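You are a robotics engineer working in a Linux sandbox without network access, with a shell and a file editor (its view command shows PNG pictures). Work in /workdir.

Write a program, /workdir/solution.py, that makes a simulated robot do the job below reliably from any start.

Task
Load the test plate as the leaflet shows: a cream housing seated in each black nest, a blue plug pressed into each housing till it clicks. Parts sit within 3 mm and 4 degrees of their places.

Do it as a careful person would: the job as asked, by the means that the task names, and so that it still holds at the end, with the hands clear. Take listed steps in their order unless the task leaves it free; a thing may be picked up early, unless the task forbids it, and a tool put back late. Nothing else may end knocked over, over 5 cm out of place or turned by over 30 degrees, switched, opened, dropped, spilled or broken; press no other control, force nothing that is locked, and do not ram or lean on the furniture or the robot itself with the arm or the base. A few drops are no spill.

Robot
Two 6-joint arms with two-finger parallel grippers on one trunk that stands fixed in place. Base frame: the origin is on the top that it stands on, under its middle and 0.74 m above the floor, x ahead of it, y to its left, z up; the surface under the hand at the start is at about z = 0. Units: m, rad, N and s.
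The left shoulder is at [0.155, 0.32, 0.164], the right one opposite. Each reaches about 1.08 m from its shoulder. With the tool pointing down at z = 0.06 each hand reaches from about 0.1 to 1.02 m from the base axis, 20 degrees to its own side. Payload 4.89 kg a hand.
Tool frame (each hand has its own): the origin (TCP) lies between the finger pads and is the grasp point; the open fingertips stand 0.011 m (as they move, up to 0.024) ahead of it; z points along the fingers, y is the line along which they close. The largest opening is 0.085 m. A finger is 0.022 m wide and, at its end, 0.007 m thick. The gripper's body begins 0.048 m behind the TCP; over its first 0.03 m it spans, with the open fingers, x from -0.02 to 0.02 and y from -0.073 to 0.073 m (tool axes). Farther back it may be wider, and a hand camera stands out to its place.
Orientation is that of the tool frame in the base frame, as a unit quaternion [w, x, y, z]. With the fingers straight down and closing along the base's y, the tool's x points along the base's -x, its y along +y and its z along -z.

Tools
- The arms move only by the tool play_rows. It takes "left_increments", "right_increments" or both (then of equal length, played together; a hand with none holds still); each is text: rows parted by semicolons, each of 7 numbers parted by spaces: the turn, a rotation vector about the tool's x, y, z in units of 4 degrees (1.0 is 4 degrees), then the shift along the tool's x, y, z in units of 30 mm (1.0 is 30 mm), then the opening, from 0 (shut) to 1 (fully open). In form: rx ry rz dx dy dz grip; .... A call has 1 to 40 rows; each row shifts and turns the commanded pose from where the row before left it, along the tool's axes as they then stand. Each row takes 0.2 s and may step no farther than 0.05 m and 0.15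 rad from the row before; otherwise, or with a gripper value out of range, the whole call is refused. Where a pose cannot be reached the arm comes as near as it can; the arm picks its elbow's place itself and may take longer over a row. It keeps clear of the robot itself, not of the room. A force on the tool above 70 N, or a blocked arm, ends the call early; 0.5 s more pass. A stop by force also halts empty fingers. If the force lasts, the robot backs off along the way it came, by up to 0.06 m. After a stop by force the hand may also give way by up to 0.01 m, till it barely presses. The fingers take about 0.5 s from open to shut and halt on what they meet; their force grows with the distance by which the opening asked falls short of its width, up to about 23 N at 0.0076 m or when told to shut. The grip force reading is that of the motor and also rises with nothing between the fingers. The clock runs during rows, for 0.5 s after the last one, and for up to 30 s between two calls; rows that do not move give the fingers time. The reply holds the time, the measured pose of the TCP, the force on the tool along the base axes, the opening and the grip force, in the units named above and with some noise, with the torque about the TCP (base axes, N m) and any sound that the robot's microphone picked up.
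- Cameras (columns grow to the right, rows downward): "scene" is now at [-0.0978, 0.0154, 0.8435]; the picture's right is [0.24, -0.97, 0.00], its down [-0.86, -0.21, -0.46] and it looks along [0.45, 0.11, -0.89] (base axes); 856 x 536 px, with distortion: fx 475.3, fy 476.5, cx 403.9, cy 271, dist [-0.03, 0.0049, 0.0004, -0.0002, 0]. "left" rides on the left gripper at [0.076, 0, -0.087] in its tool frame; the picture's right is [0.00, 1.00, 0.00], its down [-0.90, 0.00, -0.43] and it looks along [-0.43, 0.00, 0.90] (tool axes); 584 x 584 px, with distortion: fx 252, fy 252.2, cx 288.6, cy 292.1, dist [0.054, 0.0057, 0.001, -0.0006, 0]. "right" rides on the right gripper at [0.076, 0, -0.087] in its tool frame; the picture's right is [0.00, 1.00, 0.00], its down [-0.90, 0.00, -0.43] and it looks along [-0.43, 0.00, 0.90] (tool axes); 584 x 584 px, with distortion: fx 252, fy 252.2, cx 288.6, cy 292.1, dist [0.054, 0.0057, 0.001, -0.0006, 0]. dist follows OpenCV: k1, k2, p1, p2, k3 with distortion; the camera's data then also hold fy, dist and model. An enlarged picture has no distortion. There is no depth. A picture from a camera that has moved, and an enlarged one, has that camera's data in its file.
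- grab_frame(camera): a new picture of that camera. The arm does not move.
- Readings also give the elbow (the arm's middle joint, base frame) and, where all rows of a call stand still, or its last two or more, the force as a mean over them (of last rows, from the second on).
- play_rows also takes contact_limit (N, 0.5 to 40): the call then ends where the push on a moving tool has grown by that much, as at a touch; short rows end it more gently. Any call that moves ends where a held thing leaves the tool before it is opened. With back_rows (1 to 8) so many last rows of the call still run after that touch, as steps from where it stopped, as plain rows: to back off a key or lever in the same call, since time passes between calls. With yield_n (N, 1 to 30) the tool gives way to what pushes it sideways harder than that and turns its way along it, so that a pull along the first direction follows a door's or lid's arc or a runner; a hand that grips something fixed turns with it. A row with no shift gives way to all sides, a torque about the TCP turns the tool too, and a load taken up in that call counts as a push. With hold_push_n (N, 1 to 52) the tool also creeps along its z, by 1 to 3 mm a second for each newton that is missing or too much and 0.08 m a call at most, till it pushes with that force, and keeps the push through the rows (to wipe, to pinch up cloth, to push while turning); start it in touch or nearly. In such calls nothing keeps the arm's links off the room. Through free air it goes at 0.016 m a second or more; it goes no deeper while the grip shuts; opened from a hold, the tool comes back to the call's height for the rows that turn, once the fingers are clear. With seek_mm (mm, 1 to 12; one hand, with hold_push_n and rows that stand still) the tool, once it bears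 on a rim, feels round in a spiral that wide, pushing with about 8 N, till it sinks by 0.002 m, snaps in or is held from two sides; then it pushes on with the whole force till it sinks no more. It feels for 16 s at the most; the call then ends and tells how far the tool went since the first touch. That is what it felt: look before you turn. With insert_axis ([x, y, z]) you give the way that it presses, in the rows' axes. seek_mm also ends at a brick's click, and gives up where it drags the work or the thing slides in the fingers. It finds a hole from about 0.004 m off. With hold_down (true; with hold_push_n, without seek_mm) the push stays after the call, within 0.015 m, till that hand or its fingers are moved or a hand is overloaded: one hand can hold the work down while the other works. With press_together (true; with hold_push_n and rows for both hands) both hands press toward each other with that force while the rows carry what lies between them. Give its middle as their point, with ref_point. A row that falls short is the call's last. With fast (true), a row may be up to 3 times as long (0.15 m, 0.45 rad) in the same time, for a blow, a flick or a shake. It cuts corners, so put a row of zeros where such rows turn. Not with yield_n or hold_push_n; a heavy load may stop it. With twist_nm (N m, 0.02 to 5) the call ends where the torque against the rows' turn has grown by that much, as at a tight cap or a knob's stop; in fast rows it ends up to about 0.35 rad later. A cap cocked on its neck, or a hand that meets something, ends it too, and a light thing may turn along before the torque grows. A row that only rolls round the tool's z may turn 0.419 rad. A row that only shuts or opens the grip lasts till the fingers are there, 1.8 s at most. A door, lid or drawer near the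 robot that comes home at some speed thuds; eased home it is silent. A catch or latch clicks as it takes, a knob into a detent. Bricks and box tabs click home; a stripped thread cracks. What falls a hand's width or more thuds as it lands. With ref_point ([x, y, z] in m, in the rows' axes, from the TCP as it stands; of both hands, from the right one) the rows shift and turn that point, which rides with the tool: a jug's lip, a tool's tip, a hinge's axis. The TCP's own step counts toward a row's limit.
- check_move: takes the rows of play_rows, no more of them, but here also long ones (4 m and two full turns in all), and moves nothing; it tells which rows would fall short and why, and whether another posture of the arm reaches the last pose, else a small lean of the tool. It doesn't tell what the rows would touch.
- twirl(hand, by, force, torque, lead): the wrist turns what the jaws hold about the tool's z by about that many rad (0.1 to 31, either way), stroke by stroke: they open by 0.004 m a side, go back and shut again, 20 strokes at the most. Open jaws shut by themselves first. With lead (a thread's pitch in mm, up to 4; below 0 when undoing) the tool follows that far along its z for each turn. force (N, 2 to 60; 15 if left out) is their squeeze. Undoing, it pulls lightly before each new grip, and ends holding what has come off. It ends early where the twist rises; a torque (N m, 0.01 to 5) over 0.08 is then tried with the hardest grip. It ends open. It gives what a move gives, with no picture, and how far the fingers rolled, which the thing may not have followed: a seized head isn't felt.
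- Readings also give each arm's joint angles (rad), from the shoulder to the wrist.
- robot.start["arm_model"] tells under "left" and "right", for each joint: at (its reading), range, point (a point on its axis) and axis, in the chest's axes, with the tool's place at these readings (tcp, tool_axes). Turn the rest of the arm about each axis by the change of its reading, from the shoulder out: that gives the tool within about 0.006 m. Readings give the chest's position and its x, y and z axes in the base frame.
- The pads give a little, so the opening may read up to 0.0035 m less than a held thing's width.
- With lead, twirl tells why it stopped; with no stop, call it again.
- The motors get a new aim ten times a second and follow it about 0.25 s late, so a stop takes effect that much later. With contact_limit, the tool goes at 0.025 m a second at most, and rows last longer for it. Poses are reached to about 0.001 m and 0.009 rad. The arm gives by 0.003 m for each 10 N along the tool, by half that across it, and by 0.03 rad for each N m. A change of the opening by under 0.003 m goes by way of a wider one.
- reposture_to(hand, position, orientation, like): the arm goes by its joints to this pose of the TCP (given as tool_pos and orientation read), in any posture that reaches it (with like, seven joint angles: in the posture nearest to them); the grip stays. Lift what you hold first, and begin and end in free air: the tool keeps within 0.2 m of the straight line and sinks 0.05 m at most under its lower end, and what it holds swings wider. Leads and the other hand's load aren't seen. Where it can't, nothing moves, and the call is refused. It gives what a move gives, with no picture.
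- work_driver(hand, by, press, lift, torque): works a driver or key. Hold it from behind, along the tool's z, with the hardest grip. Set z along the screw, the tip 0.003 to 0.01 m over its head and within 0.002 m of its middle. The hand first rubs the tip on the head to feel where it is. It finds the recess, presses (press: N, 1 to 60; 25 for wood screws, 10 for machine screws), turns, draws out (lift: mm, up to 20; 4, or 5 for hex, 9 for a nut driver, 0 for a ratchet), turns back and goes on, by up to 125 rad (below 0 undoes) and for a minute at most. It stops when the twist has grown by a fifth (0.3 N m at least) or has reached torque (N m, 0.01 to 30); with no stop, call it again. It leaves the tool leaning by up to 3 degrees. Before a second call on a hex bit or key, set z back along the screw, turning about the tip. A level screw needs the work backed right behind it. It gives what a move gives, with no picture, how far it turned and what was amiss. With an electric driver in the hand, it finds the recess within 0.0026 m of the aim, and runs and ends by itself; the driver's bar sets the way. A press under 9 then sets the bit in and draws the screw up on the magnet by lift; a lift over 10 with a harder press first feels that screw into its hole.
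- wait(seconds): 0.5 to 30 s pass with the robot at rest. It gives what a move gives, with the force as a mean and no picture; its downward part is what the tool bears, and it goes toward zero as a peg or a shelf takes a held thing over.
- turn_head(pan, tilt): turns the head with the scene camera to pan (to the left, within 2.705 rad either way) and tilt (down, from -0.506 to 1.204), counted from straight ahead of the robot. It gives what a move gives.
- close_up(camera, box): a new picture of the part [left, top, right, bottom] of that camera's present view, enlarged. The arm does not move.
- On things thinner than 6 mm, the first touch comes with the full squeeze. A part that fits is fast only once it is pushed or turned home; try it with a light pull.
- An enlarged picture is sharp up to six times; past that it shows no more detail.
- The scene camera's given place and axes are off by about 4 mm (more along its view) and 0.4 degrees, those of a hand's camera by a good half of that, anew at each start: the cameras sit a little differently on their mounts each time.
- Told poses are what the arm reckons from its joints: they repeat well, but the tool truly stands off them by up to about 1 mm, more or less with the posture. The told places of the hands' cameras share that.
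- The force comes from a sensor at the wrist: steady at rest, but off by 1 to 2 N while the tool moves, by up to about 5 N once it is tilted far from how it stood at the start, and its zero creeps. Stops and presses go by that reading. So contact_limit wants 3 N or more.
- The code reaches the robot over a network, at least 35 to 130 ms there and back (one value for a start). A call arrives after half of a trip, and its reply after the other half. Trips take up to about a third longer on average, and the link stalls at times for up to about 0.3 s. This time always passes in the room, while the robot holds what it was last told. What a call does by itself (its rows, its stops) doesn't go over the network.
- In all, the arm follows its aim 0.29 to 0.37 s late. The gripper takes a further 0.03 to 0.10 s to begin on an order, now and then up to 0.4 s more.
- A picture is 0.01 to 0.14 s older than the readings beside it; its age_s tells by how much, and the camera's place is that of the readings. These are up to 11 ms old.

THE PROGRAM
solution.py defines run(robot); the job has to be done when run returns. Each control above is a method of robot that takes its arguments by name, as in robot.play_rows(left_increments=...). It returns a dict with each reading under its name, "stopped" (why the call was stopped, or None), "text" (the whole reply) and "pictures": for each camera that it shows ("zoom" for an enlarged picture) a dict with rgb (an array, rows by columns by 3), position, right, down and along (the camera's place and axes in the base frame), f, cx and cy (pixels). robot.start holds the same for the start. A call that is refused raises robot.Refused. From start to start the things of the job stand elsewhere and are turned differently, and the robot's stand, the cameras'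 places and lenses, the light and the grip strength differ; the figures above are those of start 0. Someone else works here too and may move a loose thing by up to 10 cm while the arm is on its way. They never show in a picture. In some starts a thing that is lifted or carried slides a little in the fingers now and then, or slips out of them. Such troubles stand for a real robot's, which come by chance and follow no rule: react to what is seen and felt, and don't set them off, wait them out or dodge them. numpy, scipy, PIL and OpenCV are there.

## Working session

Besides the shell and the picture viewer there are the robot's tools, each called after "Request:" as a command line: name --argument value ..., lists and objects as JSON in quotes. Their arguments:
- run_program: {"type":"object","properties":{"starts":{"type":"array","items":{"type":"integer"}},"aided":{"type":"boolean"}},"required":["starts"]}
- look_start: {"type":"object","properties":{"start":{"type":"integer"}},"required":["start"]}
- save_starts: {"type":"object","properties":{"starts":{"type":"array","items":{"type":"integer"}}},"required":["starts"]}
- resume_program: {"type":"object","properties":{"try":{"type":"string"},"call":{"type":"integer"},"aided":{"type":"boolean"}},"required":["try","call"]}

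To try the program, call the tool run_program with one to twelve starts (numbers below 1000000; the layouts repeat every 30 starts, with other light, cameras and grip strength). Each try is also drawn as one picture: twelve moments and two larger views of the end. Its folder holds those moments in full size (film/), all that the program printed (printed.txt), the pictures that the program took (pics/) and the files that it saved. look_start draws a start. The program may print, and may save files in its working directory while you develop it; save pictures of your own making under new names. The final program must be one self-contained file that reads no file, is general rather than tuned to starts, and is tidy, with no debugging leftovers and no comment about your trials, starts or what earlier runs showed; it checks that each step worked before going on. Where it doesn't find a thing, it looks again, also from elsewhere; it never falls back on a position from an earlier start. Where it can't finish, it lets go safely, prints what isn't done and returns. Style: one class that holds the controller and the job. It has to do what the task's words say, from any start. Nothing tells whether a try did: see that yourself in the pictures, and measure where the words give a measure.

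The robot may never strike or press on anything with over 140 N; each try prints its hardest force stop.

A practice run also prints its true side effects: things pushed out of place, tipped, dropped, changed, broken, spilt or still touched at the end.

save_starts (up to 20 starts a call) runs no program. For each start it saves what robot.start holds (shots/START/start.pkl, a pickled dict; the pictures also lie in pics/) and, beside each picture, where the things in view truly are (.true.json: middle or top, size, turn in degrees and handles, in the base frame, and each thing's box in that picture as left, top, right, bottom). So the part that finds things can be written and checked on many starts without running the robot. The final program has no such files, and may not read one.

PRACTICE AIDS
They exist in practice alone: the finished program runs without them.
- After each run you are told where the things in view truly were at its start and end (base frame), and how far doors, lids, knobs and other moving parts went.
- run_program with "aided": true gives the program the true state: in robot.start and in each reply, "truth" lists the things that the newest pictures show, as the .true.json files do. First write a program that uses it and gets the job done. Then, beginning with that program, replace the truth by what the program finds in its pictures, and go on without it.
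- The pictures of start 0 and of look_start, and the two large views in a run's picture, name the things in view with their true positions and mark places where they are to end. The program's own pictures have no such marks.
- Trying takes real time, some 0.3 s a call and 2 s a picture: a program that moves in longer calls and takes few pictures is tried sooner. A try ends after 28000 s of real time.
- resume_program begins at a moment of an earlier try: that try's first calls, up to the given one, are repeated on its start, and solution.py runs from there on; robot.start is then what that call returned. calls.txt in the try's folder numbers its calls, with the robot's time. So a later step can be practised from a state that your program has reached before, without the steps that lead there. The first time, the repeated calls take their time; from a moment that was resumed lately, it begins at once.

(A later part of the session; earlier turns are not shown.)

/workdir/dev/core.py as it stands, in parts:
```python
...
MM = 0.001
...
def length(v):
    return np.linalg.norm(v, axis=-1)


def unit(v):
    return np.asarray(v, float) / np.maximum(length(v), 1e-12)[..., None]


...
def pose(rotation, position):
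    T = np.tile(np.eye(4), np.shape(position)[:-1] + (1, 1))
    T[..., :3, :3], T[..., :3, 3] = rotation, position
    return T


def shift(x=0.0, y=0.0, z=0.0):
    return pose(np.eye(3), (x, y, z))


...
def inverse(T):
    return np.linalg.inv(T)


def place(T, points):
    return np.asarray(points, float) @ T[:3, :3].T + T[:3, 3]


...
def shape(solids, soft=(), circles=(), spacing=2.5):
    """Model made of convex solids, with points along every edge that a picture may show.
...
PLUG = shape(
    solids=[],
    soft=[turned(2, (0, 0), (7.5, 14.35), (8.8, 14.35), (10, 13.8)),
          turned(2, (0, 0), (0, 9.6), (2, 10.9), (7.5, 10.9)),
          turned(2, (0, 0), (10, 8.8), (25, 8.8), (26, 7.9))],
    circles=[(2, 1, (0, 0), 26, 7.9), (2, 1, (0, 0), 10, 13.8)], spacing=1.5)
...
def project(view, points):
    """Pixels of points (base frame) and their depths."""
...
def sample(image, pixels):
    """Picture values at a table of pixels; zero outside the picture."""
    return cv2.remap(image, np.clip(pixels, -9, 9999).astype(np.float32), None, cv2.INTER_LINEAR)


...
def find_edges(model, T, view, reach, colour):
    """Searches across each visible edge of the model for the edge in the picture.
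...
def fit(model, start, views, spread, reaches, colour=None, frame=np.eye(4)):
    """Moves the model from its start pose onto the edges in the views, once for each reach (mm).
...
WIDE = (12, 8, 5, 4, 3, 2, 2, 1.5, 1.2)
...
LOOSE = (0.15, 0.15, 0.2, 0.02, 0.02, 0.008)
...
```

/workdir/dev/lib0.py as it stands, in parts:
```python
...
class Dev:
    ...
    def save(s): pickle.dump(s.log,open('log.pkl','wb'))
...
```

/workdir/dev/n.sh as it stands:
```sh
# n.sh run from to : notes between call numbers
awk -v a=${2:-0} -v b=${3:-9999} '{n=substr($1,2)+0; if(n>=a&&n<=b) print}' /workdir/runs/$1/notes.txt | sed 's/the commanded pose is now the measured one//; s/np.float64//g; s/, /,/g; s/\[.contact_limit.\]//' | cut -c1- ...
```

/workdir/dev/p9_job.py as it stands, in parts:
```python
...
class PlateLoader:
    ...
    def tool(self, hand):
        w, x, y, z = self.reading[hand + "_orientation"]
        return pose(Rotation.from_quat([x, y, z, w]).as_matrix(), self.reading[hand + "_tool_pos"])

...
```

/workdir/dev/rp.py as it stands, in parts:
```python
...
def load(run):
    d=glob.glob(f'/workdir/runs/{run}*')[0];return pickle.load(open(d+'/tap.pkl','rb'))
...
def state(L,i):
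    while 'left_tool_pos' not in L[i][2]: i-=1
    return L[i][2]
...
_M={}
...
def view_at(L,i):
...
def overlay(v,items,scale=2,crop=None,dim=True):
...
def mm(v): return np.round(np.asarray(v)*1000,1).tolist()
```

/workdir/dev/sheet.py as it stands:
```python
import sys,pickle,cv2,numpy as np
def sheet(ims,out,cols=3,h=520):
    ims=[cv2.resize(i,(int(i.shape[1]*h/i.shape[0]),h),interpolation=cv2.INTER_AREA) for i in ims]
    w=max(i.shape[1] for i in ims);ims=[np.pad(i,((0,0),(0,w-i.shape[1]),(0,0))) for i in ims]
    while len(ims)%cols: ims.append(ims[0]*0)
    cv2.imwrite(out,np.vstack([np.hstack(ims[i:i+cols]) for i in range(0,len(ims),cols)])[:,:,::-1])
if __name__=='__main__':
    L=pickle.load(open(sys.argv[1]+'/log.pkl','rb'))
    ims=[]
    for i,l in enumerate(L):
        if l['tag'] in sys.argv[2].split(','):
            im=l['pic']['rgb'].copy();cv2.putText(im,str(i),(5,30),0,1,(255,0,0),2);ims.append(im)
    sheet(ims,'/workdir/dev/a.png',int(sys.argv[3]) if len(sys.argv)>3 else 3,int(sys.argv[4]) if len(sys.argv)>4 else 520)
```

Request:
run_program --starts '[36,35,33,41,43,44]' --aided true

```text
start 36: the program ran to its end; ended at 349 s after 151 calls; force stops 0; side effects: none; picture: runs/024_start36/film.png
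truly, at the start (base frame, m): valve housing middle [0.221, 0.727, 0.06], turned -89.0 degrees; valve housing middle [0.167, 0.558, 0.051], turned -36.0 degrees; valve housing middle [0.415, 0.729, 0.06], turned -89.0 degrees; test plug middle [0.145, 0.258, 0.013], turned 59.0 degrees; test plug middle [0.489, 0.234, 0.013], turned -124.0 degrees; test plug middle [0.441, 0.335, 0.015], turned -125.0 degrees; pocket tray middle [0.318, 0.727, 0.011], turned -89.0 degrees; retaining cap middle [0.388, 0.027, 0.012], turned 90.0 degrees; retaining cap middle [0.318, 0.027, 0.012], turned 90.0 degrees; diaphragm middle [0.388, -0.04, 0.012], turned 90.0 degrees; diaphragm middle [0.318, -0.04, 0.012], turned 90.0 degrees; diaphragm tray middle [0.318, -0.005, 0.005], turned -90.0 degrees; retaining cap middle [0.248, 0.027, 0.012], turned 90.0 degrees; plug tray middle [0.328, 0.165, 0.006], turned -90.0 degrees; plunger middle [0.388, -0.12, 0.018], turned 90.0 degrees; diaphragm middle [0.248, -0.04, 0.012], turned 90.0 degrees
truly, at the end (base frame, m): valve housing middle [0.335, 0.414, 0.083], turned -180.0 degrees; valve housing middle [0.335, 0.524, 0.083], turned -179.0 degrees; valve housing middle [0.334, 0.304, 0.083], turned 180.0 degrees; test plug middle [0.339, 0.304, 0.116], turned 36.0 degrees; test plug middle [0.34, 0.524, 0.116], turned -146.0 degrees; test plug middle [0.34, 0.414, 0.116], turned -125.0 degrees

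start 35: the program ran to its end; ended at 361 s after 157 calls; force stops 0; side effects: none; picture: runs/024_start35/film.png
truly, at the start (base frame, m): valve housing middle [0.226, 0.683, 0.06], turned -85.0 degrees; valve housing middle [0.322, 0.692, 0.06], turned -85.0 degrees; valve housing middle [0.419, 0.701, 0.06], turned -85.0 degrees; test plug middle [0.513, 0.161, 0.013], turned 78.0 degrees; test plug middle [0.204, 0.369, 0.013], turned 55.0 degrees; test plug middle [0.301, 0.103, 0.013], turned 16.0 degrees; retaining cap middle [0.388, 0.027, 0.012], turned 90.0 degrees; retaining cap middle [0.318, 0.027, 0.012], turned 90.0 degrees; diaphragm middle [0.388, -0.04, 0.012], turned 90.0 degrees; diaphragm middle [0.318, -0.04, 0.012], turned 90.0 degrees; diaphragm tray middle [0.318, -0.005, 0.005], turned -90.0 degrees; retaining cap middle [0.248, 0.027, 0.012], turned 90.0 degrees; plunger middle [0.388, -0.12, 0.018], turned 90.0 degrees; plug tray middle [0.328, 0.165, 0.006], turned -90.0 degrees; plunger middle [0.318, -0.12, 0.018], turned 90.0 degrees; diaphragm middle [0.248, -0.04, 0.012], turned 90.0 degrees
truly, at the end (base frame, m): valve housing middle [0.334, 0.527, 0.083], turned -180.0 degrees; valve housing middle [0.334, 0.417, 0.083], turned 180.0 degrees; valve housing middle [0.335, 0.305, 0.083], turned 180.0 degrees; test plug middle [0.339, 0.527, 0.116], turned 123.0 degrees; test plug middle [0.34, 0.305, 0.116], turned 55.0 degrees; test plug middle [0.339, 0.416, 0.116], turned 60.0 degrees
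setback: the housing has met something

start 33: the program ran to its end; ended at 298 s after 136 calls; force stops 0; side effects: none; picture: runs/024_start33/film.png
truly, at the start (base frame, m): valve housing middle [0.163, 0.237, 0.052], turned 84.0 degrees; valve housing middle [0.364, 0.363, 0.06], turned -87.0 degrees; valve housing middle [0.461, 0.368, 0.06], turned -87.0 degrees; test plug middle [0.497, -0.022, 0.013], turned 167.0 degrees; test plug middle [0.482, 0.097, 0.013], turned 58.0 degrees; test plug middle [0.422, -0.217, 0.017], turned 88.0 degrees; leaflet middle [0.632, 0.1, 0.133], turned -90.0 degrees; pocket tray middle [0.364, 0.362, 0.011], turned -87.0 degrees; plug tray middle [0.331, -0.199, 0.006], turned -87.0 degrees
truly, at the end (base frame, m): valve housing middle [0.335, 0.175, 0.083], turned 180.0 degrees; valve housing middle [0.335, 0.064, 0.083], turned -180.0 degrees; valve housing middle [0.336, -0.045, 0.083], turned -180.0 degrees; test plug middle [0.34, 0.064, 0.116], turned -147.0 degrees; test plug middle [0.34, 0.175, 0.116], turned 103.0 degrees; test plug middle [0.341, -0.045, 0.116], turned 98.0 degrees

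start 41: the program ran to its end; ended at 565 s after 247 calls; force stops 0; side effects: none; picture: runs/024_start41/film.png
truly, at the start (base frame, m): valve housing middle [0.166, 0.596, 0.052], turned -3.0 degrees; valve housing middle [0.342, 0.727, 0.06], turned -89.0 degrees; valve housing middle [0.439, 0.729, 0.06], turned -89.0 degrees; test plug middle [0.043, 0.304, 0.013], turned -173.0 degrees; test plug middle [0.169, 0.287, 0.013], turned -142.0 degrees; test plug middle [0.2, 0.135, 0.013], turned 154.0 degrees; pocket tray middle [0.342, 0.726, 0.011], turned -89.0 degrees; retaining cap middle [0.388, 0.027, 0.012], turned 90.0 degrees; diaphragm middle [0.388, -0.04, 0.012], turned 90.0 degrees; plunger middle [0.388, -0.12, 0.018], turned 90.0 degrees; retaining cap middle [0.318, 0.027, 0.012], turned 90.0 degrees; diaphragm middle [0.318, -0.04, 0.012], turned 90.0 degrees; diaphragm tray middle [0.318, -0.005, 0.005], turned -90.0 degrees; plunger middle [0.318, -0.12, 0.018], turned 90.0 degrees; plunger holder middle [0.318, -0.12, 0.007], turned -90.0 degrees; retaining cap middle [0.248, 0.027, 0.012], turned 90.0 degrees
truly, at the end (base frame, m): valve housing middle [0.335, 0.527, 0.083], turned -179.0 degrees; valve housing middle [0.335, 0.417, 0.083], turned -179.0 degrees; valve housing middle [0.335, 0.304, 0.083], turned 180.0 degrees; test plug middle [0.34, 0.417, 0.116], turned 121.0 degrees; test plug middle [0.34, 0.527, 0.116], turned -58.0 degrees; test plug middle [0.179, 0.368, 0.013], turned 95.0 degrees
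setback: the housing has met something
setback: the plug has slipped out
setback: the plug isn't held as it should be
setback: the plug isn't held as it should be
setback: the plug isn't held as it should be
setback: the plug hasn't clicked
setback: the plug isn't where it was
not done: no plug in nest 3

start 43: the program ran to its end; ended at 586 s after 175 calls; force stops 0; side effects: none; picture: runs/024_start43/film.png
truly, at the start (base frame, m): valve housing middle [0.128, 0.275, 0.051], turned 18.0 degrees; valve housing middle [0.389, 0.366, 0.06], turned -103.0 degrees; valve housing middle [0.482, 0.341, 0.06], turned -102.0 degrees; test plug middle [0.163, -0.122, 0.013], turned -19.0 degrees; test plug middle [0.489, -0.088, 0.013], turned -98.0 degrees; test plug middle [0.148, -0.195, 0.013], turned -109.0 degrees; leaflet middle [0.623, 0.113, 0.133], turned -90.0 degrees; retaining cap middle [0.388, -0.323, 0.012], turned 90.0 degrees; diaphragm middle [0.388, -0.39, 0.012], turned 90.0 degrees; leaflet middle [0.612, -0.635, 0.133], turned -90.0 degrees; plunger middle [0.388, -0.47, 0.018], turned 90.0 degrees; retaining cap middle [0.318, -0.323, 0.012], turned 90.0 degrees; pocket tray middle [0.383, 0.36, 0.011], turned -103.0 degrees; plug tray middle [0.328, -0.185, 0.006], turned -90.0 degrees; diaphragm tray middle [0.318, -0.355, 0.005], turned -90.0 degrees; diaphragm middle [0.318, -0.39, 0.012], turned 90.0 degrees
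truly, at the end (base frame, m): valve housing middle [0.335, 0.175, 0.083], turned -180.0 degrees; valve housing middle [0.333, 0.07, 0.083], turned -173.0 degrees; valve housing middle [0.36, 0.0, 0.104], turned -90.0 degrees; test plug middle [0.163, -0.122, 0.013], turned -19.0 degrees; test plug middle [0.489, -0.088, 0.013], turned -98.0 degrees; test plug middle [0.148, -0.195, 0.013], turned -109.0 degrees
setback: the housing has slipped out
setback: the housing isn't where it was
not done: no housing in nest 3
not done: no plug in nest 1
not done: no plug in nest 2
not done: no plug in nest 3

start 44: the program ran to its end; ended at 464 s after 212 calls; force stops 0; side effects: none; picture: runs/024_start44/film.png
truly, at the start (base frame, m): valve housing middle [0.188, 0.65, 0.06], turned -97.0 degrees; valve housing middle [0.408, 0.432, 0.052], turned 91.0 degrees; test plug middle [0.417, 0.32, 0.013], turned -74.0 degrees; test plug middle [0.079, 0.198, 0.013], turned -147.0 degrees; test plug middle [0.447, 0.053, 0.013], turned -21.0 degrees; leaflet middle [0.561, 0.477, 0.133], turned -86.0 degrees; retaining cap middle [0.338, -0.023, 0.012], turned 90.0 degrees; retaining cap middle [0.268, -0.023, 0.012], turned 90.0 degrees; diaphragm middle [0.338, -0.09, 0.012], turned 90.0 degrees; plug tray middle [0.278, 0.115, 0.006], turned -90.0 degrees; diaphragm tray middle [0.268, -0.055, 0.005], turned -90.0 degrees; diaphragm middle [0.268, -0.09, 0.012], turned 90.0 degrees; plunger middle [0.338, -0.17, 0.018], turned 90.0 degrees; retaining cap middle [0.198, -0.023, 0.012], turned 90.0 degrees; plunger middle [0.268, -0.17, 0.018], turned 90.0 degrees; diaphragm middle [0.198, -0.09, 0.012], turned 90.0 degrees
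truly, at the end (base frame, m): valve housing middle [0.285, 0.473, 0.083], turned 179.0 degrees; valve housing middle [0.285, 0.365, 0.083], turned 180.0 degrees; valve housing middle [0.285, 0.254, 0.083], turned -180.0 degrees; test plug middle [0.29, 0.365, 0.116], turned -75.0 degrees; test plug middle [0.291, 0.473, 0.116], turned -102.0 degrees; test plug middle [0.29, 0.254, 0.116], turned 24.0 degrees
setback: the plug isn't held as it should be
```

```bash
cd /workdir/dev; sh n.sh 024_start43 18 400 190 | grep -v "plate \["; echo; sh n.sh 024_start41 18 400 190 | grep -v "plate \[" | grep -v "  grip 0.04"
```

```text
[18 t42] mounts {'left': ([-0.9,-1.8,0.2],(0.78)),'right': ([4.4,-2.6,3.6],(0.79))}
[18 t42] found housing[131.0,271.8,53.1] y18.0 t11.1 | err[3.0,-3.2,2.1] y18.0 t11
[18 t42] found housing[389.9,362.3,61.3] y-102.3 t0.9 | err[0.9,-3.7,1.3] y-103.0 t0
[18 t42] found housing[482.7,338.9,61.9] y-102.1 t3.8 | err[0.7,-2.1,1.9] y-102.0 t0
[18 t42] found plug[151.0,-194.0,14.7] y-0.6 t4.7 | err[3.0,1.0,1.7] y-109.0 t0
[18 t42] found plug[165.8,-123.0,13.2] y-0.0 t8.6 | err[2.8,-1.0,0.2] y-19.0 t0
[18 t42] found plug[490.9,-86.8,13.5] y0.0 t1.1 | err[1.9,1.2,0.5] y-98.0 t0
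[21 t54] mounts {'left': ([-0.9,-1.8,0.2],(0.78)),'right': ([4.4,-2.6,3.6],(0.79))}
[21 t54] MOVE right housing [140.7,274.6] > 0 [338.0,173.4] cost 1.20 lean 4 g13 9.7s
[26 t76] again housing[128.7,275.0,51.2] y17.6 t11.4 | err[0.7,-0.0,0.2] y18.0 t11 ([0.54],[])
[29 t85]   grip 0.0488
[33 t95] held housing[327.0,172.0,132.6] y179.6 t0.4 | err[2.0,0.0,-0.4] y180.0 t0 0.72 moved [-2.3,-0.4,5.6] [0.2 0.2 0.1]
[36 t102]   stop left [-0.4,0.2,4.7] [0.8,1.0,-1.7] [] 
[40 t107] place housing[336.6,174.1,83.2] y-179.9 t0.0 | err[1.6,-0.9,0.2] y-180.0 t0 [0.53] 0.99
[40 t107] MOVE left housing [390.6,362.7] > 1 [338.4,64.2] cost 0.37 lean 1 g4 4.8s
[45 t124] again housing[389.4,366.0,59.8] y-102.6 t0.8 | err[0.4,0.0,-0.2] y-103.0 t0 ([0.52],[])
[48 t133]   grip 0.0488
[52 t143] held housing[322.9,65.0,132.0] y179.9 t0.5 | err[0.9,1.0,-1.0] y180.0 t1 0.71 moved [0.6,0.6,5.5] [-0.1  0.5 -0. ]
[55 t151]   stop left [-0.4,0.0,3.5] [-0.7,-0.4,0.9] [] 
[59 t155] place housing[336.1,66.5,83.2] y179.9 t0.0 | err[1.1,0.5,0.2] y180.0 t0 [0.55] 0.99
[59 t155] MOVE left housing [486.1,338.7] > 2 [336.9,-43.9] cost 0.21 lean 4 g4 2.2s
[62 t162] again housing[481.4,341.5,60.1] y-101.9 t1.2 | err[-0.6,0.5,0.1] y-102.0 t0 ([0.41],[])
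[65 t172]   grip 0.0492
[67 t180] PLAY the housing has slipped out [335.3,-53.3,202.4] [-0.5,0.0,-0.4]
[67 t180] RECOVER RuntimeError: the housing has slipped out
[111 t328] NO MOVE
[115 t340] again plug[146.7,-195.3,21.3] y-0.5 t0.0 | err[-1.3,-0.3,8.3] y-109.0 t0 ([0.62],[]) ([0.77],[])
[119 t344] again plug[163.6,-121.9,19.6] y0.4 t0.0 | err[0.6,0.1,6.6] y-19.0 t0 ([0.41],[]) ([0.8],[])
[123 t349] again plug[489.7,-88.4,20.0] y-0.0 t0.0 | err[0.7,-0.4,7.0] y-98.0 t0 ([0.54],[]) ([0.72],[])
[126 t352] found housing[362.2,-21.1,75.2] y163.7 t92.6 | err[2.2,-21.1,-28.8] y-90.0 t74
[126 t352] NO MOVE
[129 t364] again housing[362.2,-21.1,75.2] y163.7 t92.6 | err[2.2,-21.1,-28.8] y-90.0 t74 ([0.17],[0.18,0.18,0.17])
[174 t579] NO MOVE

[18 t44] mounts {'left': ([0.0,-0.4,2.7],(0.74)),'right': ([-0.8,-0.7,-1.6],(0.79))}
[18 t44] found housing[437.6,729.8,61.1] y-89.6 t1.3 | err[-1.4,0.8,1.1] y-89.0 t0
[18 t44] found housing[341.3,727.8,60.3] y-89.1 t1.4 | err[-0.7,0.8,0.3] y-89.0 t0
[18 t44] found housing[165.9,599.4,55.1] y-2.1 t1.2 | err[-0.1,3.4,3.1] y-3.0 t0
[18 t44] found plug[37.7,312.4,10.2] y0.1 t3.8 | err[-5.3,8.4,-2.8] y-173.0 t0
[18 t44] found plug[170.8,284.3,18.4] y0.0 t2.0 | err[1.8,-2.7,5.4] y-142.0 t0
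[18 t44] found plug[201.4,133.8,19.2] y-0.0 t1.7 | err[1.4,-1.2,6.2] y154.0 t0
[21 t62] mounts {'left': ([0.0,-0.4,2.7],(0.74)),'right': ([-0.8,-0.7,-1.6],(0.79))}
[21 t62] MOVE left housing [166.5,600.3] > 0 [336.4,523.4] cost 1.68 lean 14 g14 8.2s
[26 t84] again housing[166.6,595.7,51.9] y-3.0 t0.1 | err[0.6,-0.3,-0.1] y-3.0 t0 ([0.45],[])
[33 t103] held housing[323.3,523.5,136.1] y-180.0 t0.0 | err[-0.7,-0.5,-1.9] y-180.0 t0 0.66 moved [-0.2,-0.4,2.2] [ 0.   0.3 -0. ]
[36 t110]   stop left [-0.6,0.4,2.4] [0.0,-0.1,0.4] [] 
[40 t115] place housing[333.3,526.9,83.2] y179.8 t0.0 | err[-1.7,-0.1,0.2] y180.0 t0 [0.47] 0.98
[40 t115] MOVE left housing [340.5,728.7] > 1 [334.7,416.2] cost 0.45 lean 1 g4 5.3s
[43 t125] again housing[341.2,726.4,60.4] y-89.3 t1.4 | err[-0.8,-0.6,0.4] y-89.0 t0 ([0.22],[0.21,0.21,0.17])
[50 t146] held housing[328.4,416.2,137.4] y-179.9 t10.1 | err[7.4,0.2,8.4] y180.0 t2 0.5 moved [-17.7,0.3,-0.3] [  0.  -10.1  -0.2]
[53 t154]   stop left [-2.0,-0.2,14.1] [-3.0,0.3,-0.5] [] 
[56 t157] held housing[333.5,415.8,103.4] y179.9 t0.3 | err[8.5,0.8,8.4] y179.0 t12 0.49 moved [0.3,0.2,-0.9] [-0.   0.1 -0.3]
[58 t162]   stop left [-2.1,-0.2,14.9] [-3.0,0.2,-1.0] [] 
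[61 t164] held housing[333.1,416.7,103.8] y-180.0 t0.1 | err[9.1,0.7,8.8] y179.0 t12 0.5 moved [0.3,0.3,-0.6] [-0.1 -0.  -0.2]
[63 t169]   stop left [-1.5,-0.2,13.3] [-1.1,-0.7,-0.8] [] 
[66 t172] held housing[331.4,415.4,101.1] y-180.0 t0.2 | err[8.4,0.4,9.1] y179.0 t11 0.49 moved [0.7,0.1,-0.1] [-0.1  0.3 -0. ]
[68 t177]   stop left [-2.6,-0.0,17.6] [-3.5,-0.1,-1.0] [] 
[71 t179] held housing[333.7,414.3,106.2] y179.7 t0.1 | err[7.7,0.3,9.2] y179.0 t11 0.49 moved [0.0,-0.1,0.2] [-0.  0.  0.]
[72 t184]   stop left [0.2,-3.0,5.1] [-0.5,0.0,-1.1] [] 
[73 t185] RECOVER RuntimeError: the housing has met something
[77 t196]   stop left [0.1,0.8,10.9] [0.2,0.0,0.5] [] 
[79 t200] MOVE left housing [338.5,743.6] > 1 [335.1,416.0] cost 0.70 lean 10 g5 5.7s
[82 t208] again housing[340.0,726.7,59.5] y-89.1 t0.7 | err[-1.0,-0.3,-0.5] y-89.0 t0 ([0.28],[0.29,0.29,0.28])
[89 t231] held housing[319.1,415.9,136.3] y179.5 t0.6 | err[-0.9,-0.1,-1.7] y180.0 t0 0.68 moved [-0.8,-0.4,0.8] [ 0.  -0.2  0.2]
[92 t239]   stop left [-0.2,0.7,3.3] [0.1,-0.4,1.0] [] 
[96 t244] place housing[334.3,417.0,83.2] y180.0 t0.0 | err[-0.7,0.0,0.2] y-180.0 t0 [0.51] 0.99
[96 t244] MOVE left housing [437.1,730.9] > 2 [335.2,305.9] cost 0.22 lean 1 g4 2.1s
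[99 t251] again housing[437.9,728.3,59.4] y-89.4 t1.4 | err[-1.1,-0.7,-0.6] y-89.0 t0 ([0.32],[0.32,0.32,0.27])
[106 t275] held housing[321.0,305.7,131.7] y179.5 t0.5 | err[0.0,-0.3,-1.3] y180.0 t1 0.71 moved [0.2,-0.6,4.1] [0.1 0.3 0.1]
[109 t283]   stop left [0.4,-0.5,2.9] [-0.2,0.4,0.7] [] 
[113 t288] place housing[334.7,304.4,83.2] y180.0 t0.0 | err[-0.3,-0.6,0.2] y-180.0 t0 [0.53] 0.95
[113 t288] MOVE left plug [201.1,133.5] > 0 [338.2,526.9] cost 0.35 lean 2 g369 1.8s
[118 t296] again plug[199.9,138.3,21.0] y0.0 t0.0 | err[-0.1,3.3,8.0] y154.0 t0 ([0.57],[]) ([0.7],[])
[121 t303]   grip 0.018
[123 t310] PLAY the plug has slipped out [373.1,391.3,193.9] [0.1,-0.4,0.0]
[123 t310] RECOVER RuntimeError: the plug has slipped out
[132 t322] found plug[178.7,368.4,8.8] y-23.8 t107.0 | err[-0.3,0.4,-4.2] y95.0 t111
[132 t322] MOVE left plug [170.4,284.0] > 0 [338.2,526.9] cost 1.13 lean 22 g371 1.5s
[137 t330] again plug[170.1,287.3,21.8] y0.0 t0.0 | err[1.1,0.3,8.8] y-142.0 t0 ([0.54],[]) ([0.78],[])
[140 t338]   grip 0.0
[140 t338] RECOVER RuntimeError: the plug isn't held as it should be
[142 t342] MOVE left plug [170.1,287.3] > 0 [338.2,526.9] cost 1.22 lean 22 g343 1.3s
[147 t348] again plug[170.7,288.8,22.6] y0.0 t0.0 | err[1.7,-0.2,9.6] y-143.0 t0 ([0.59],[]) ([0.75],[])
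[150 t356]   grip 0.0
[150 t356] RECOVER RuntimeError: the plug isn't held as it should be
[152 t361] MOVE left plug [170.7,288.8] > 0 [338.2,526.9] cost 1.43 lean 22 g143 1.9s
[157 t372] again plug[167.5,284.3,19.0] y0.0 t0.0 | err[1.5,-4.7,6.0] y-138.0 t0 ([0.51],[]) ([0.76],[])
[160 t380]   grip 0.0
[160 t380] RECOVER RuntimeError: the plug isn't held as it should be
[162 t384] MOVE left plug [167.5,284.3] > 0 [338.2,526.9] cost 1.83 lean 11 g172 1.6s
[167 t390] again plug[170.3,292.2,18.7] y0.1 t0.0 | err[1.3,-2.8,5.7] y-128.0 t0 ([0.52],[]) ([0.75],[])
[171 t395] again plug[169.4,291.4,16.5] y0.1 t0.0 | err[0.4,-3.6,3.5] y-128.0 t0 ([0.45],[]) ([0.75],[])
[174 t402]   grip 0.0176
[178 t410] place housing[336.5,526.0,83.2] y179.5 t0.0 | err[1.5,-1.0,0.2] y180.0 t0 [0.46] 0.93
[179 t410] held plug[331.5,526.7,166.3] y-180.0 t0.2 | err[-2.5,-0.3,-1.7] y-61.0 t2 0.88 moved [-2.2,0.9,8.3] [-0.1 -0.2  0.1]
[182 t417]   stop left [-0.2,0.3,12.3] [-2.1,-1.4,3.0] [] 
[183 t434] RECOVER RuntimeError: the plug hasn't clicked
[187 t445]   stop left [0.4,-0.2,2.8] [-0.5,0.0,1.7] [] 
[189 t449] MOVE left plug [165.4,296.3] > 0 [341.4,525.9] cost 1.99 lean 22 g231 1.2s
[193 t457] again plug[169.5,291.8,19.7] y112.9 t0.0 | err[1.5,0.8,6.7] y-124.0 t0 ([0.54],[]) ([0.8],[])
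[196 t465]   grip 0.0176
[200 t473] place housing[335.3,527.4,83.2] y-179.5 t0.0 | err[0.3,0.4,0.2] y-178.0 t0 [0.38] 0.94
[201 t473] held plug[340.9,526.2,168.5] y179.5 t1.4 | err[-0.1,1.2,3.5] y-57.0 t2 0.81 moved [-0.9,1.0,4.1] [-0.  -1.1 -0. ]
[204 t480]   stop left [-0.5,0.3,10.9] [-1.5,-0.4,2.0] ['heard: snap'] 
[208 t485] place plug[340.2,527.9,116.5] y-179.5 t0.0 | err[0.2,0.9,0.5] y-58.0 t0 [0.67] 0.86
[208 t485] MOVE left plug [38.0,313.2] > 1 [339.2,417.0] cost 2.20 lean 37 g86 0.6s
[211 t491] again plug[37.7,312.4,10.2] y0.1 t3.8 | err[-5.3,8.4,-2.8] y-173.0 t0 ([0.16],[0.17,0.17,0.16])
[211 t491] RECOVER RuntimeError: the plug isn't where it was
[217 t508] found plug[42.2,302.8,17.9] y-0.2 t0.5 | err[-0.8,-1.2,4.9] y-173.0 t0
[217 t508] MOVE right plug [42.1,302.6] > 1 [339.2,417.0] cost 1.10 lean 22 g115 1.0s
[222 t517] again plug[42.9,301.0,17.7] y-0.3 t7.2 | err[-0.1,-3.0,4.7] y-173.0 t0 ([0.34],[0.33,0.33,0.31]) ([0.51],[0.49,0.46,0.41])
[226 t522] again plug[42.1,301.0,18.0] y-0.4 t7.7 | err[-0.9,-3.0,5.0] y-173.0 t0 ([0.42],[]) ([0.59],[0.6,0.43,0.43])
[229 t530]   grip 0.018
[233 t538] place housing[334.2,415.3,83.2] y-179.9 t0.0 | err[-0.8,-1.7,0.2] y-180.0 t0 [0.54] 0.97
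[234 t538] held plug[341.7,414.8,167.4] y-179.6 t7.5 | err[-0.3,-1.2,0.4] y120.0 t8 0.84 moved [-0.1,-1.9,5.5] [ 0.2  7.6 -0. ]
[237 t547]   ran left [0.4,0.4,7.8] [1.0,-1.5,12.9] ['heard: snap'] 
[241 t552] place plug[340.1,415.7,116.5] y-179.9 t0.0 | err[0.1,-1.3,0.5] y121.0 t0 [0.54] 0.86
[241 t552] NO MOVE
[246 t558] again plug[180.7,367.5,8.7] y-24.5 t113.0 | err[1.7,-0.5,-4.3] y95.0 t111 ([0.63],[]) ([0.75],[])
[246 t558] NO MOVE
```

```bash
cd /workdir/dev && python3 - <<'EOF'
from rp import *
from PIL import Image
ims=[]
for run,idx in (('024_start41',(118,137,179)),('024_start43',(115,119,123))):
    L=load(run)
    for i in idx:
        assert L[i][0]=='close_up',L[i][0]
        v=view_at(L,i)
        ts=[t for t in v.truth if 'plug' in t['name'] and 'tray' not in t['name']]
        t=min(ts,key=lambda t:length(project(v,np.array([t['centre']]))[0][0]-np.array(v.rgb.shape[1::-1])/2))
        T0=shift(*t['centre'])@shift(z=-.013)
        T,a=fit(PLUG,T0,[v],LOOSE,WIDE,'blue')
        print(run,i,v.rgb.shape,v.focal,mm(place(T,PLUG.middle)-t['centre']),round(a,2),'dist',mm(length(v.eye-t['centre'])))
        im=overlay(v,[(PLUG,T,(255,0,0))],scale=1,dim=False)
        c=project(v,place(T,PLUG.middle)[None])[0][0]; r=int(v.focal[0]*0.023/length(v.eye-t['centre']))
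        im=cv2.getRectSubPix(im,(2*r,2*r),tuple(map(float,c)))
        ims.append(cv2.resize(im,(480,480),interpolation=cv2.INTER_CUBIC))
Image.fromarray(np.vstack([np.hstack(ims[:3]),np.hstack(ims[3:])])).save('/tmp/a.png')
EOF
```

```text
024_start41 118 (584, 584, 3) [1555.1 1555.1] [0.3, 2.4, 5.1] 0.76 dist 211.9
024_start41 137 (584, 584, 3) [1620.5 1620.5] [0.8, 0.2, 3.2] 0.91 dist 216.2
024_start41 179 (584, 584, 3) [761.3 761.3] [-2.2, -0.1, -1.9] 0.88 dist 139.0
024_start43 115 (584, 584, 3) [1970.5 1970.5] [0.1, -0.6, 4.2] 0.81 dist 308.5
024_start43 119 (584, 584, 3) [1997.1 1997.1] [1.6, 0.1, 4.1] 0.87 dist 309.9
024_start43 123 (584, 584, 3) [1970.5 1970.5] [1.8, 0.0, 3.9] 0.78 dist 308.1
```

View /tmp/a.png

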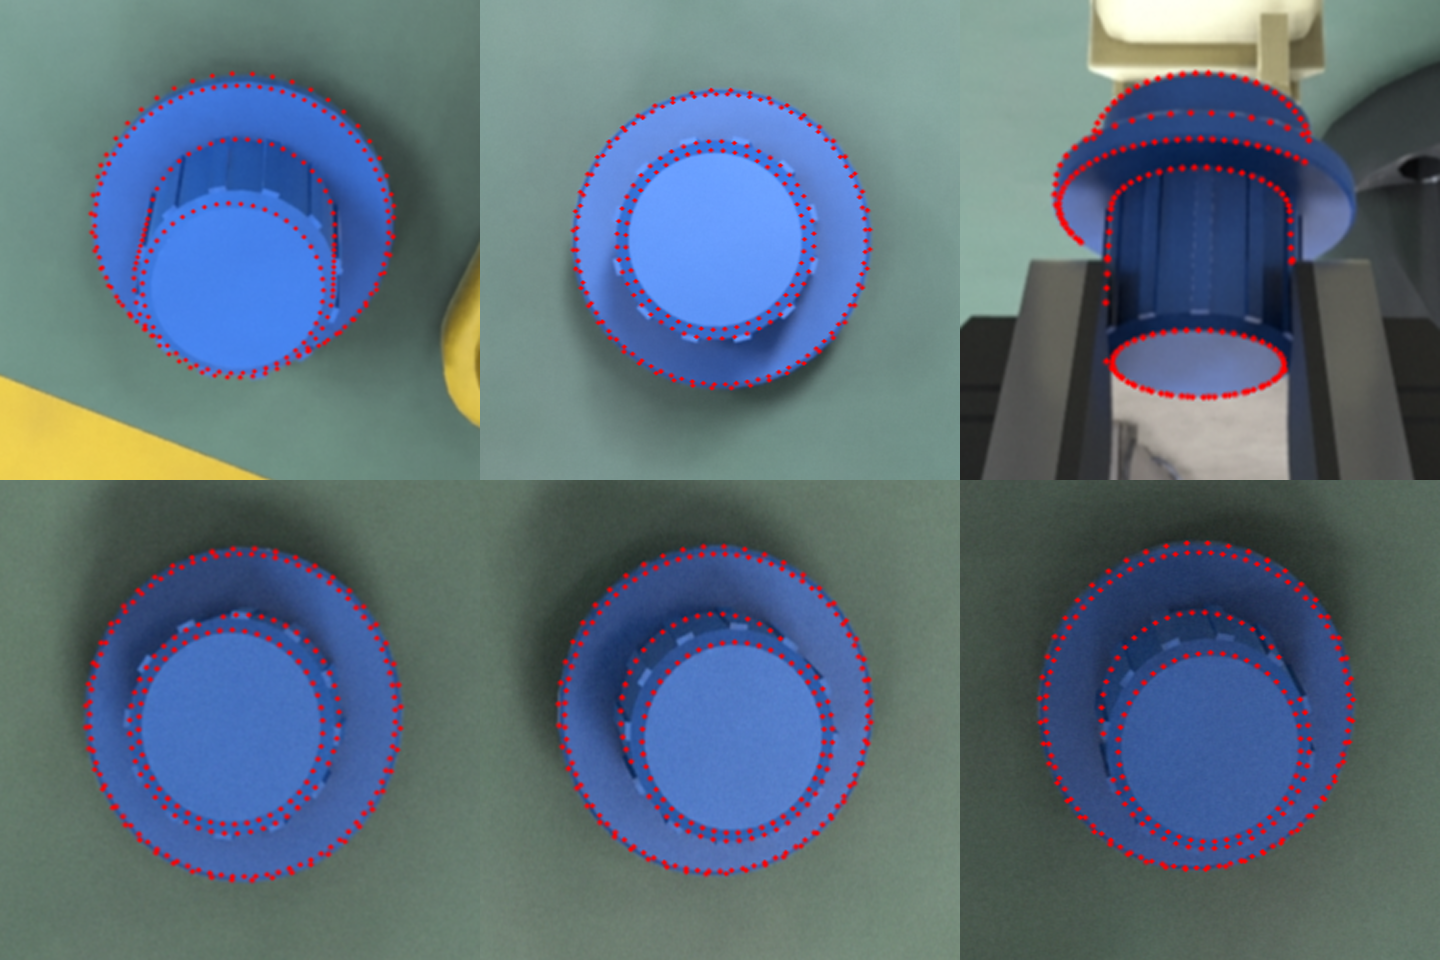

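```bash
cd /workdir/dev && cat > pb.py <<'EOF'
# plug bench: all zoomed plug views with truth
from rp import *
import os,glob
def plug_cases(pattern='02[04]*'):
    f='/tmp/pb_%s.pkl'%abs(hash(pattern)) ; f='/tmp/pb.pkl'
    if os.path.exists(f): return pickle.load(open(f,'rb'))
    out=[]
    for d in sorted(glob.glob('/workdir/runs/'+pattern)):
        run=os.path.basename(d); L=load(run)
        for i,(n,a,r) in enumerate(L):
            if n!='close_up': continue
            v=view_at(L,i); st=state(L,i); held=st[v.cam+'_opening']<0.025
            ts=[t for t in v.truth if t['name']=='test plug']
            if not ts: continue
            t=min(ts,key=(lambda t:length(v.tool[:3,3]-t['centre'])) if held else (lambda t:length(project(v,np.array([t['centre']]))[0][0]-np.array(v.rgb.shape[1::-1])/2)))
            v.colours={'blue':v.colours['blue']}; v.truth=None
            out.append(Record(run=run,i=i,v=v,t=t,held=held))
        _M.clear() if '_M' in globals() else None
    pickle.dump(out,open(f,'wb')); return out
if __name__=='__main__':
    C=plug_cases(); print(len(C),sum(c.held for c in C))
    for held in (False,True):
        rings={}
        for c in C:
            if c.held!=held or (not held and c.t['tilt']>1): continue
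            T0=shift(*c.t['centre'])@shift(z=-.013)
            ray=unit(np.array(c.t['centre'])-c.v.eye); a=unit(np.cross(ray,(0.3,0.5,0.1))); F=pose(np.c_[a,np.cross(ray,a),ray],(0,0,0))
            T,ag=fit(PLUG,T0,[c.v],((.15 if held else 1e-4),)*3+(.01,.01,1e-5),WIDE,'blue',F)
            if ag<0.6: continue
            p,ac,off,cl,px=find_edges(PLUG,T,c.v,1.0*MM,None)
            loc=place(inverse(T),p)/MM; al=ac@T[:3,:3]; rad=unit(loc*(1,1,0)); w=(al*rad).sum(1)
            for k in range(len(p)):
                if cl[k]>0.5 and abs(w[k])>0.8: rings.setdefault((round(loc[k,2]*2)/2,round(length(loc[k,:2])*2)/2),[]).append(off[k]/MM/w[k])
        print('held' if held else 'hover',{k:(len(x),round(float(np.median(x)),2)) for k,x in sorted(rings.items()) if len(x)>40})
EOF
python3 pb.py | sed 's/np.float64//g'
```

```text
55 26
hover {(7.5, 14.5): (362, 0.06), (9.0, 14.5): (663, 0.25), (10.0, 8.5): (308, 0.15), (10.0, 14.0): (1762, 0.38), (25.0, 8.5): (708, 0.15), (26.0, 8.0): (1006, -0.1)}
held {(7.5, 14.5): (375, -0.02), (10.0, 8.5): (400, 0.02), (10.0, 14.0): (634, 0.0), (25.0, 8.5): (234, -0.02), (26.0, 8.0): (762, -0.03)}
```

```bash
cd /workdir/dev && python3 - <<'EOF'
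from rp import *
from PIL import Image
L=load('024_start43')
ims=[]
idx=[i for i,(n,a,r) in enumerate(L) if n=='grab_frame' and i>67]
print(idx)
vs=[(i,view_at(L,i)) for i in idx]
P=np.array([[.36,0,.1]])
vs=[(i,v) for i,v in vs if sample(v.clear,project(v,P)[0][None])[0,0]>0.5 and length(v.eye-P[0])<0.4]
print([(i,mm(v.eye)) for i,v in vs])
for i,v in vs[:6]: ims.append(cv2.resize(v.rgb,(480,480)))
while len(ims)<6: ims.append(ims[0]*0)
Image.fromarray(np.vstack([np.hstack(ims[:3]),np.hstack(ims[3:])])).save('/tmp/a.png')
EOF
```

```text
[72, 75, 78, 81, 84, 87, 92, 95, 99, 102, 105, 108, 111, 114, 118, 122, 126, 129, 133, 136, 139, 142, 145, 149, 152, 155, 159, 162, 166, 170, 174]
[(72, [282.6, -74.1, 301.4]), (75, [238.7, -32.9, 320.6]), (81, [269.9, -203.2, 325.4]), (84, [268.9, 62.6, 308.6]), (122, [551.2, -64.6, 313.9]), (126, [410.0, -55.0, 301.7]), (129, [431.3, -23.1, 375.5]), (133, [318.3, -6.0, 306.4]), (136, [335.7, -68.4, 328.3]), (139, [356.5, 67.1, 311.2]), (142, [449.1, -78.7, 323.8])]
```

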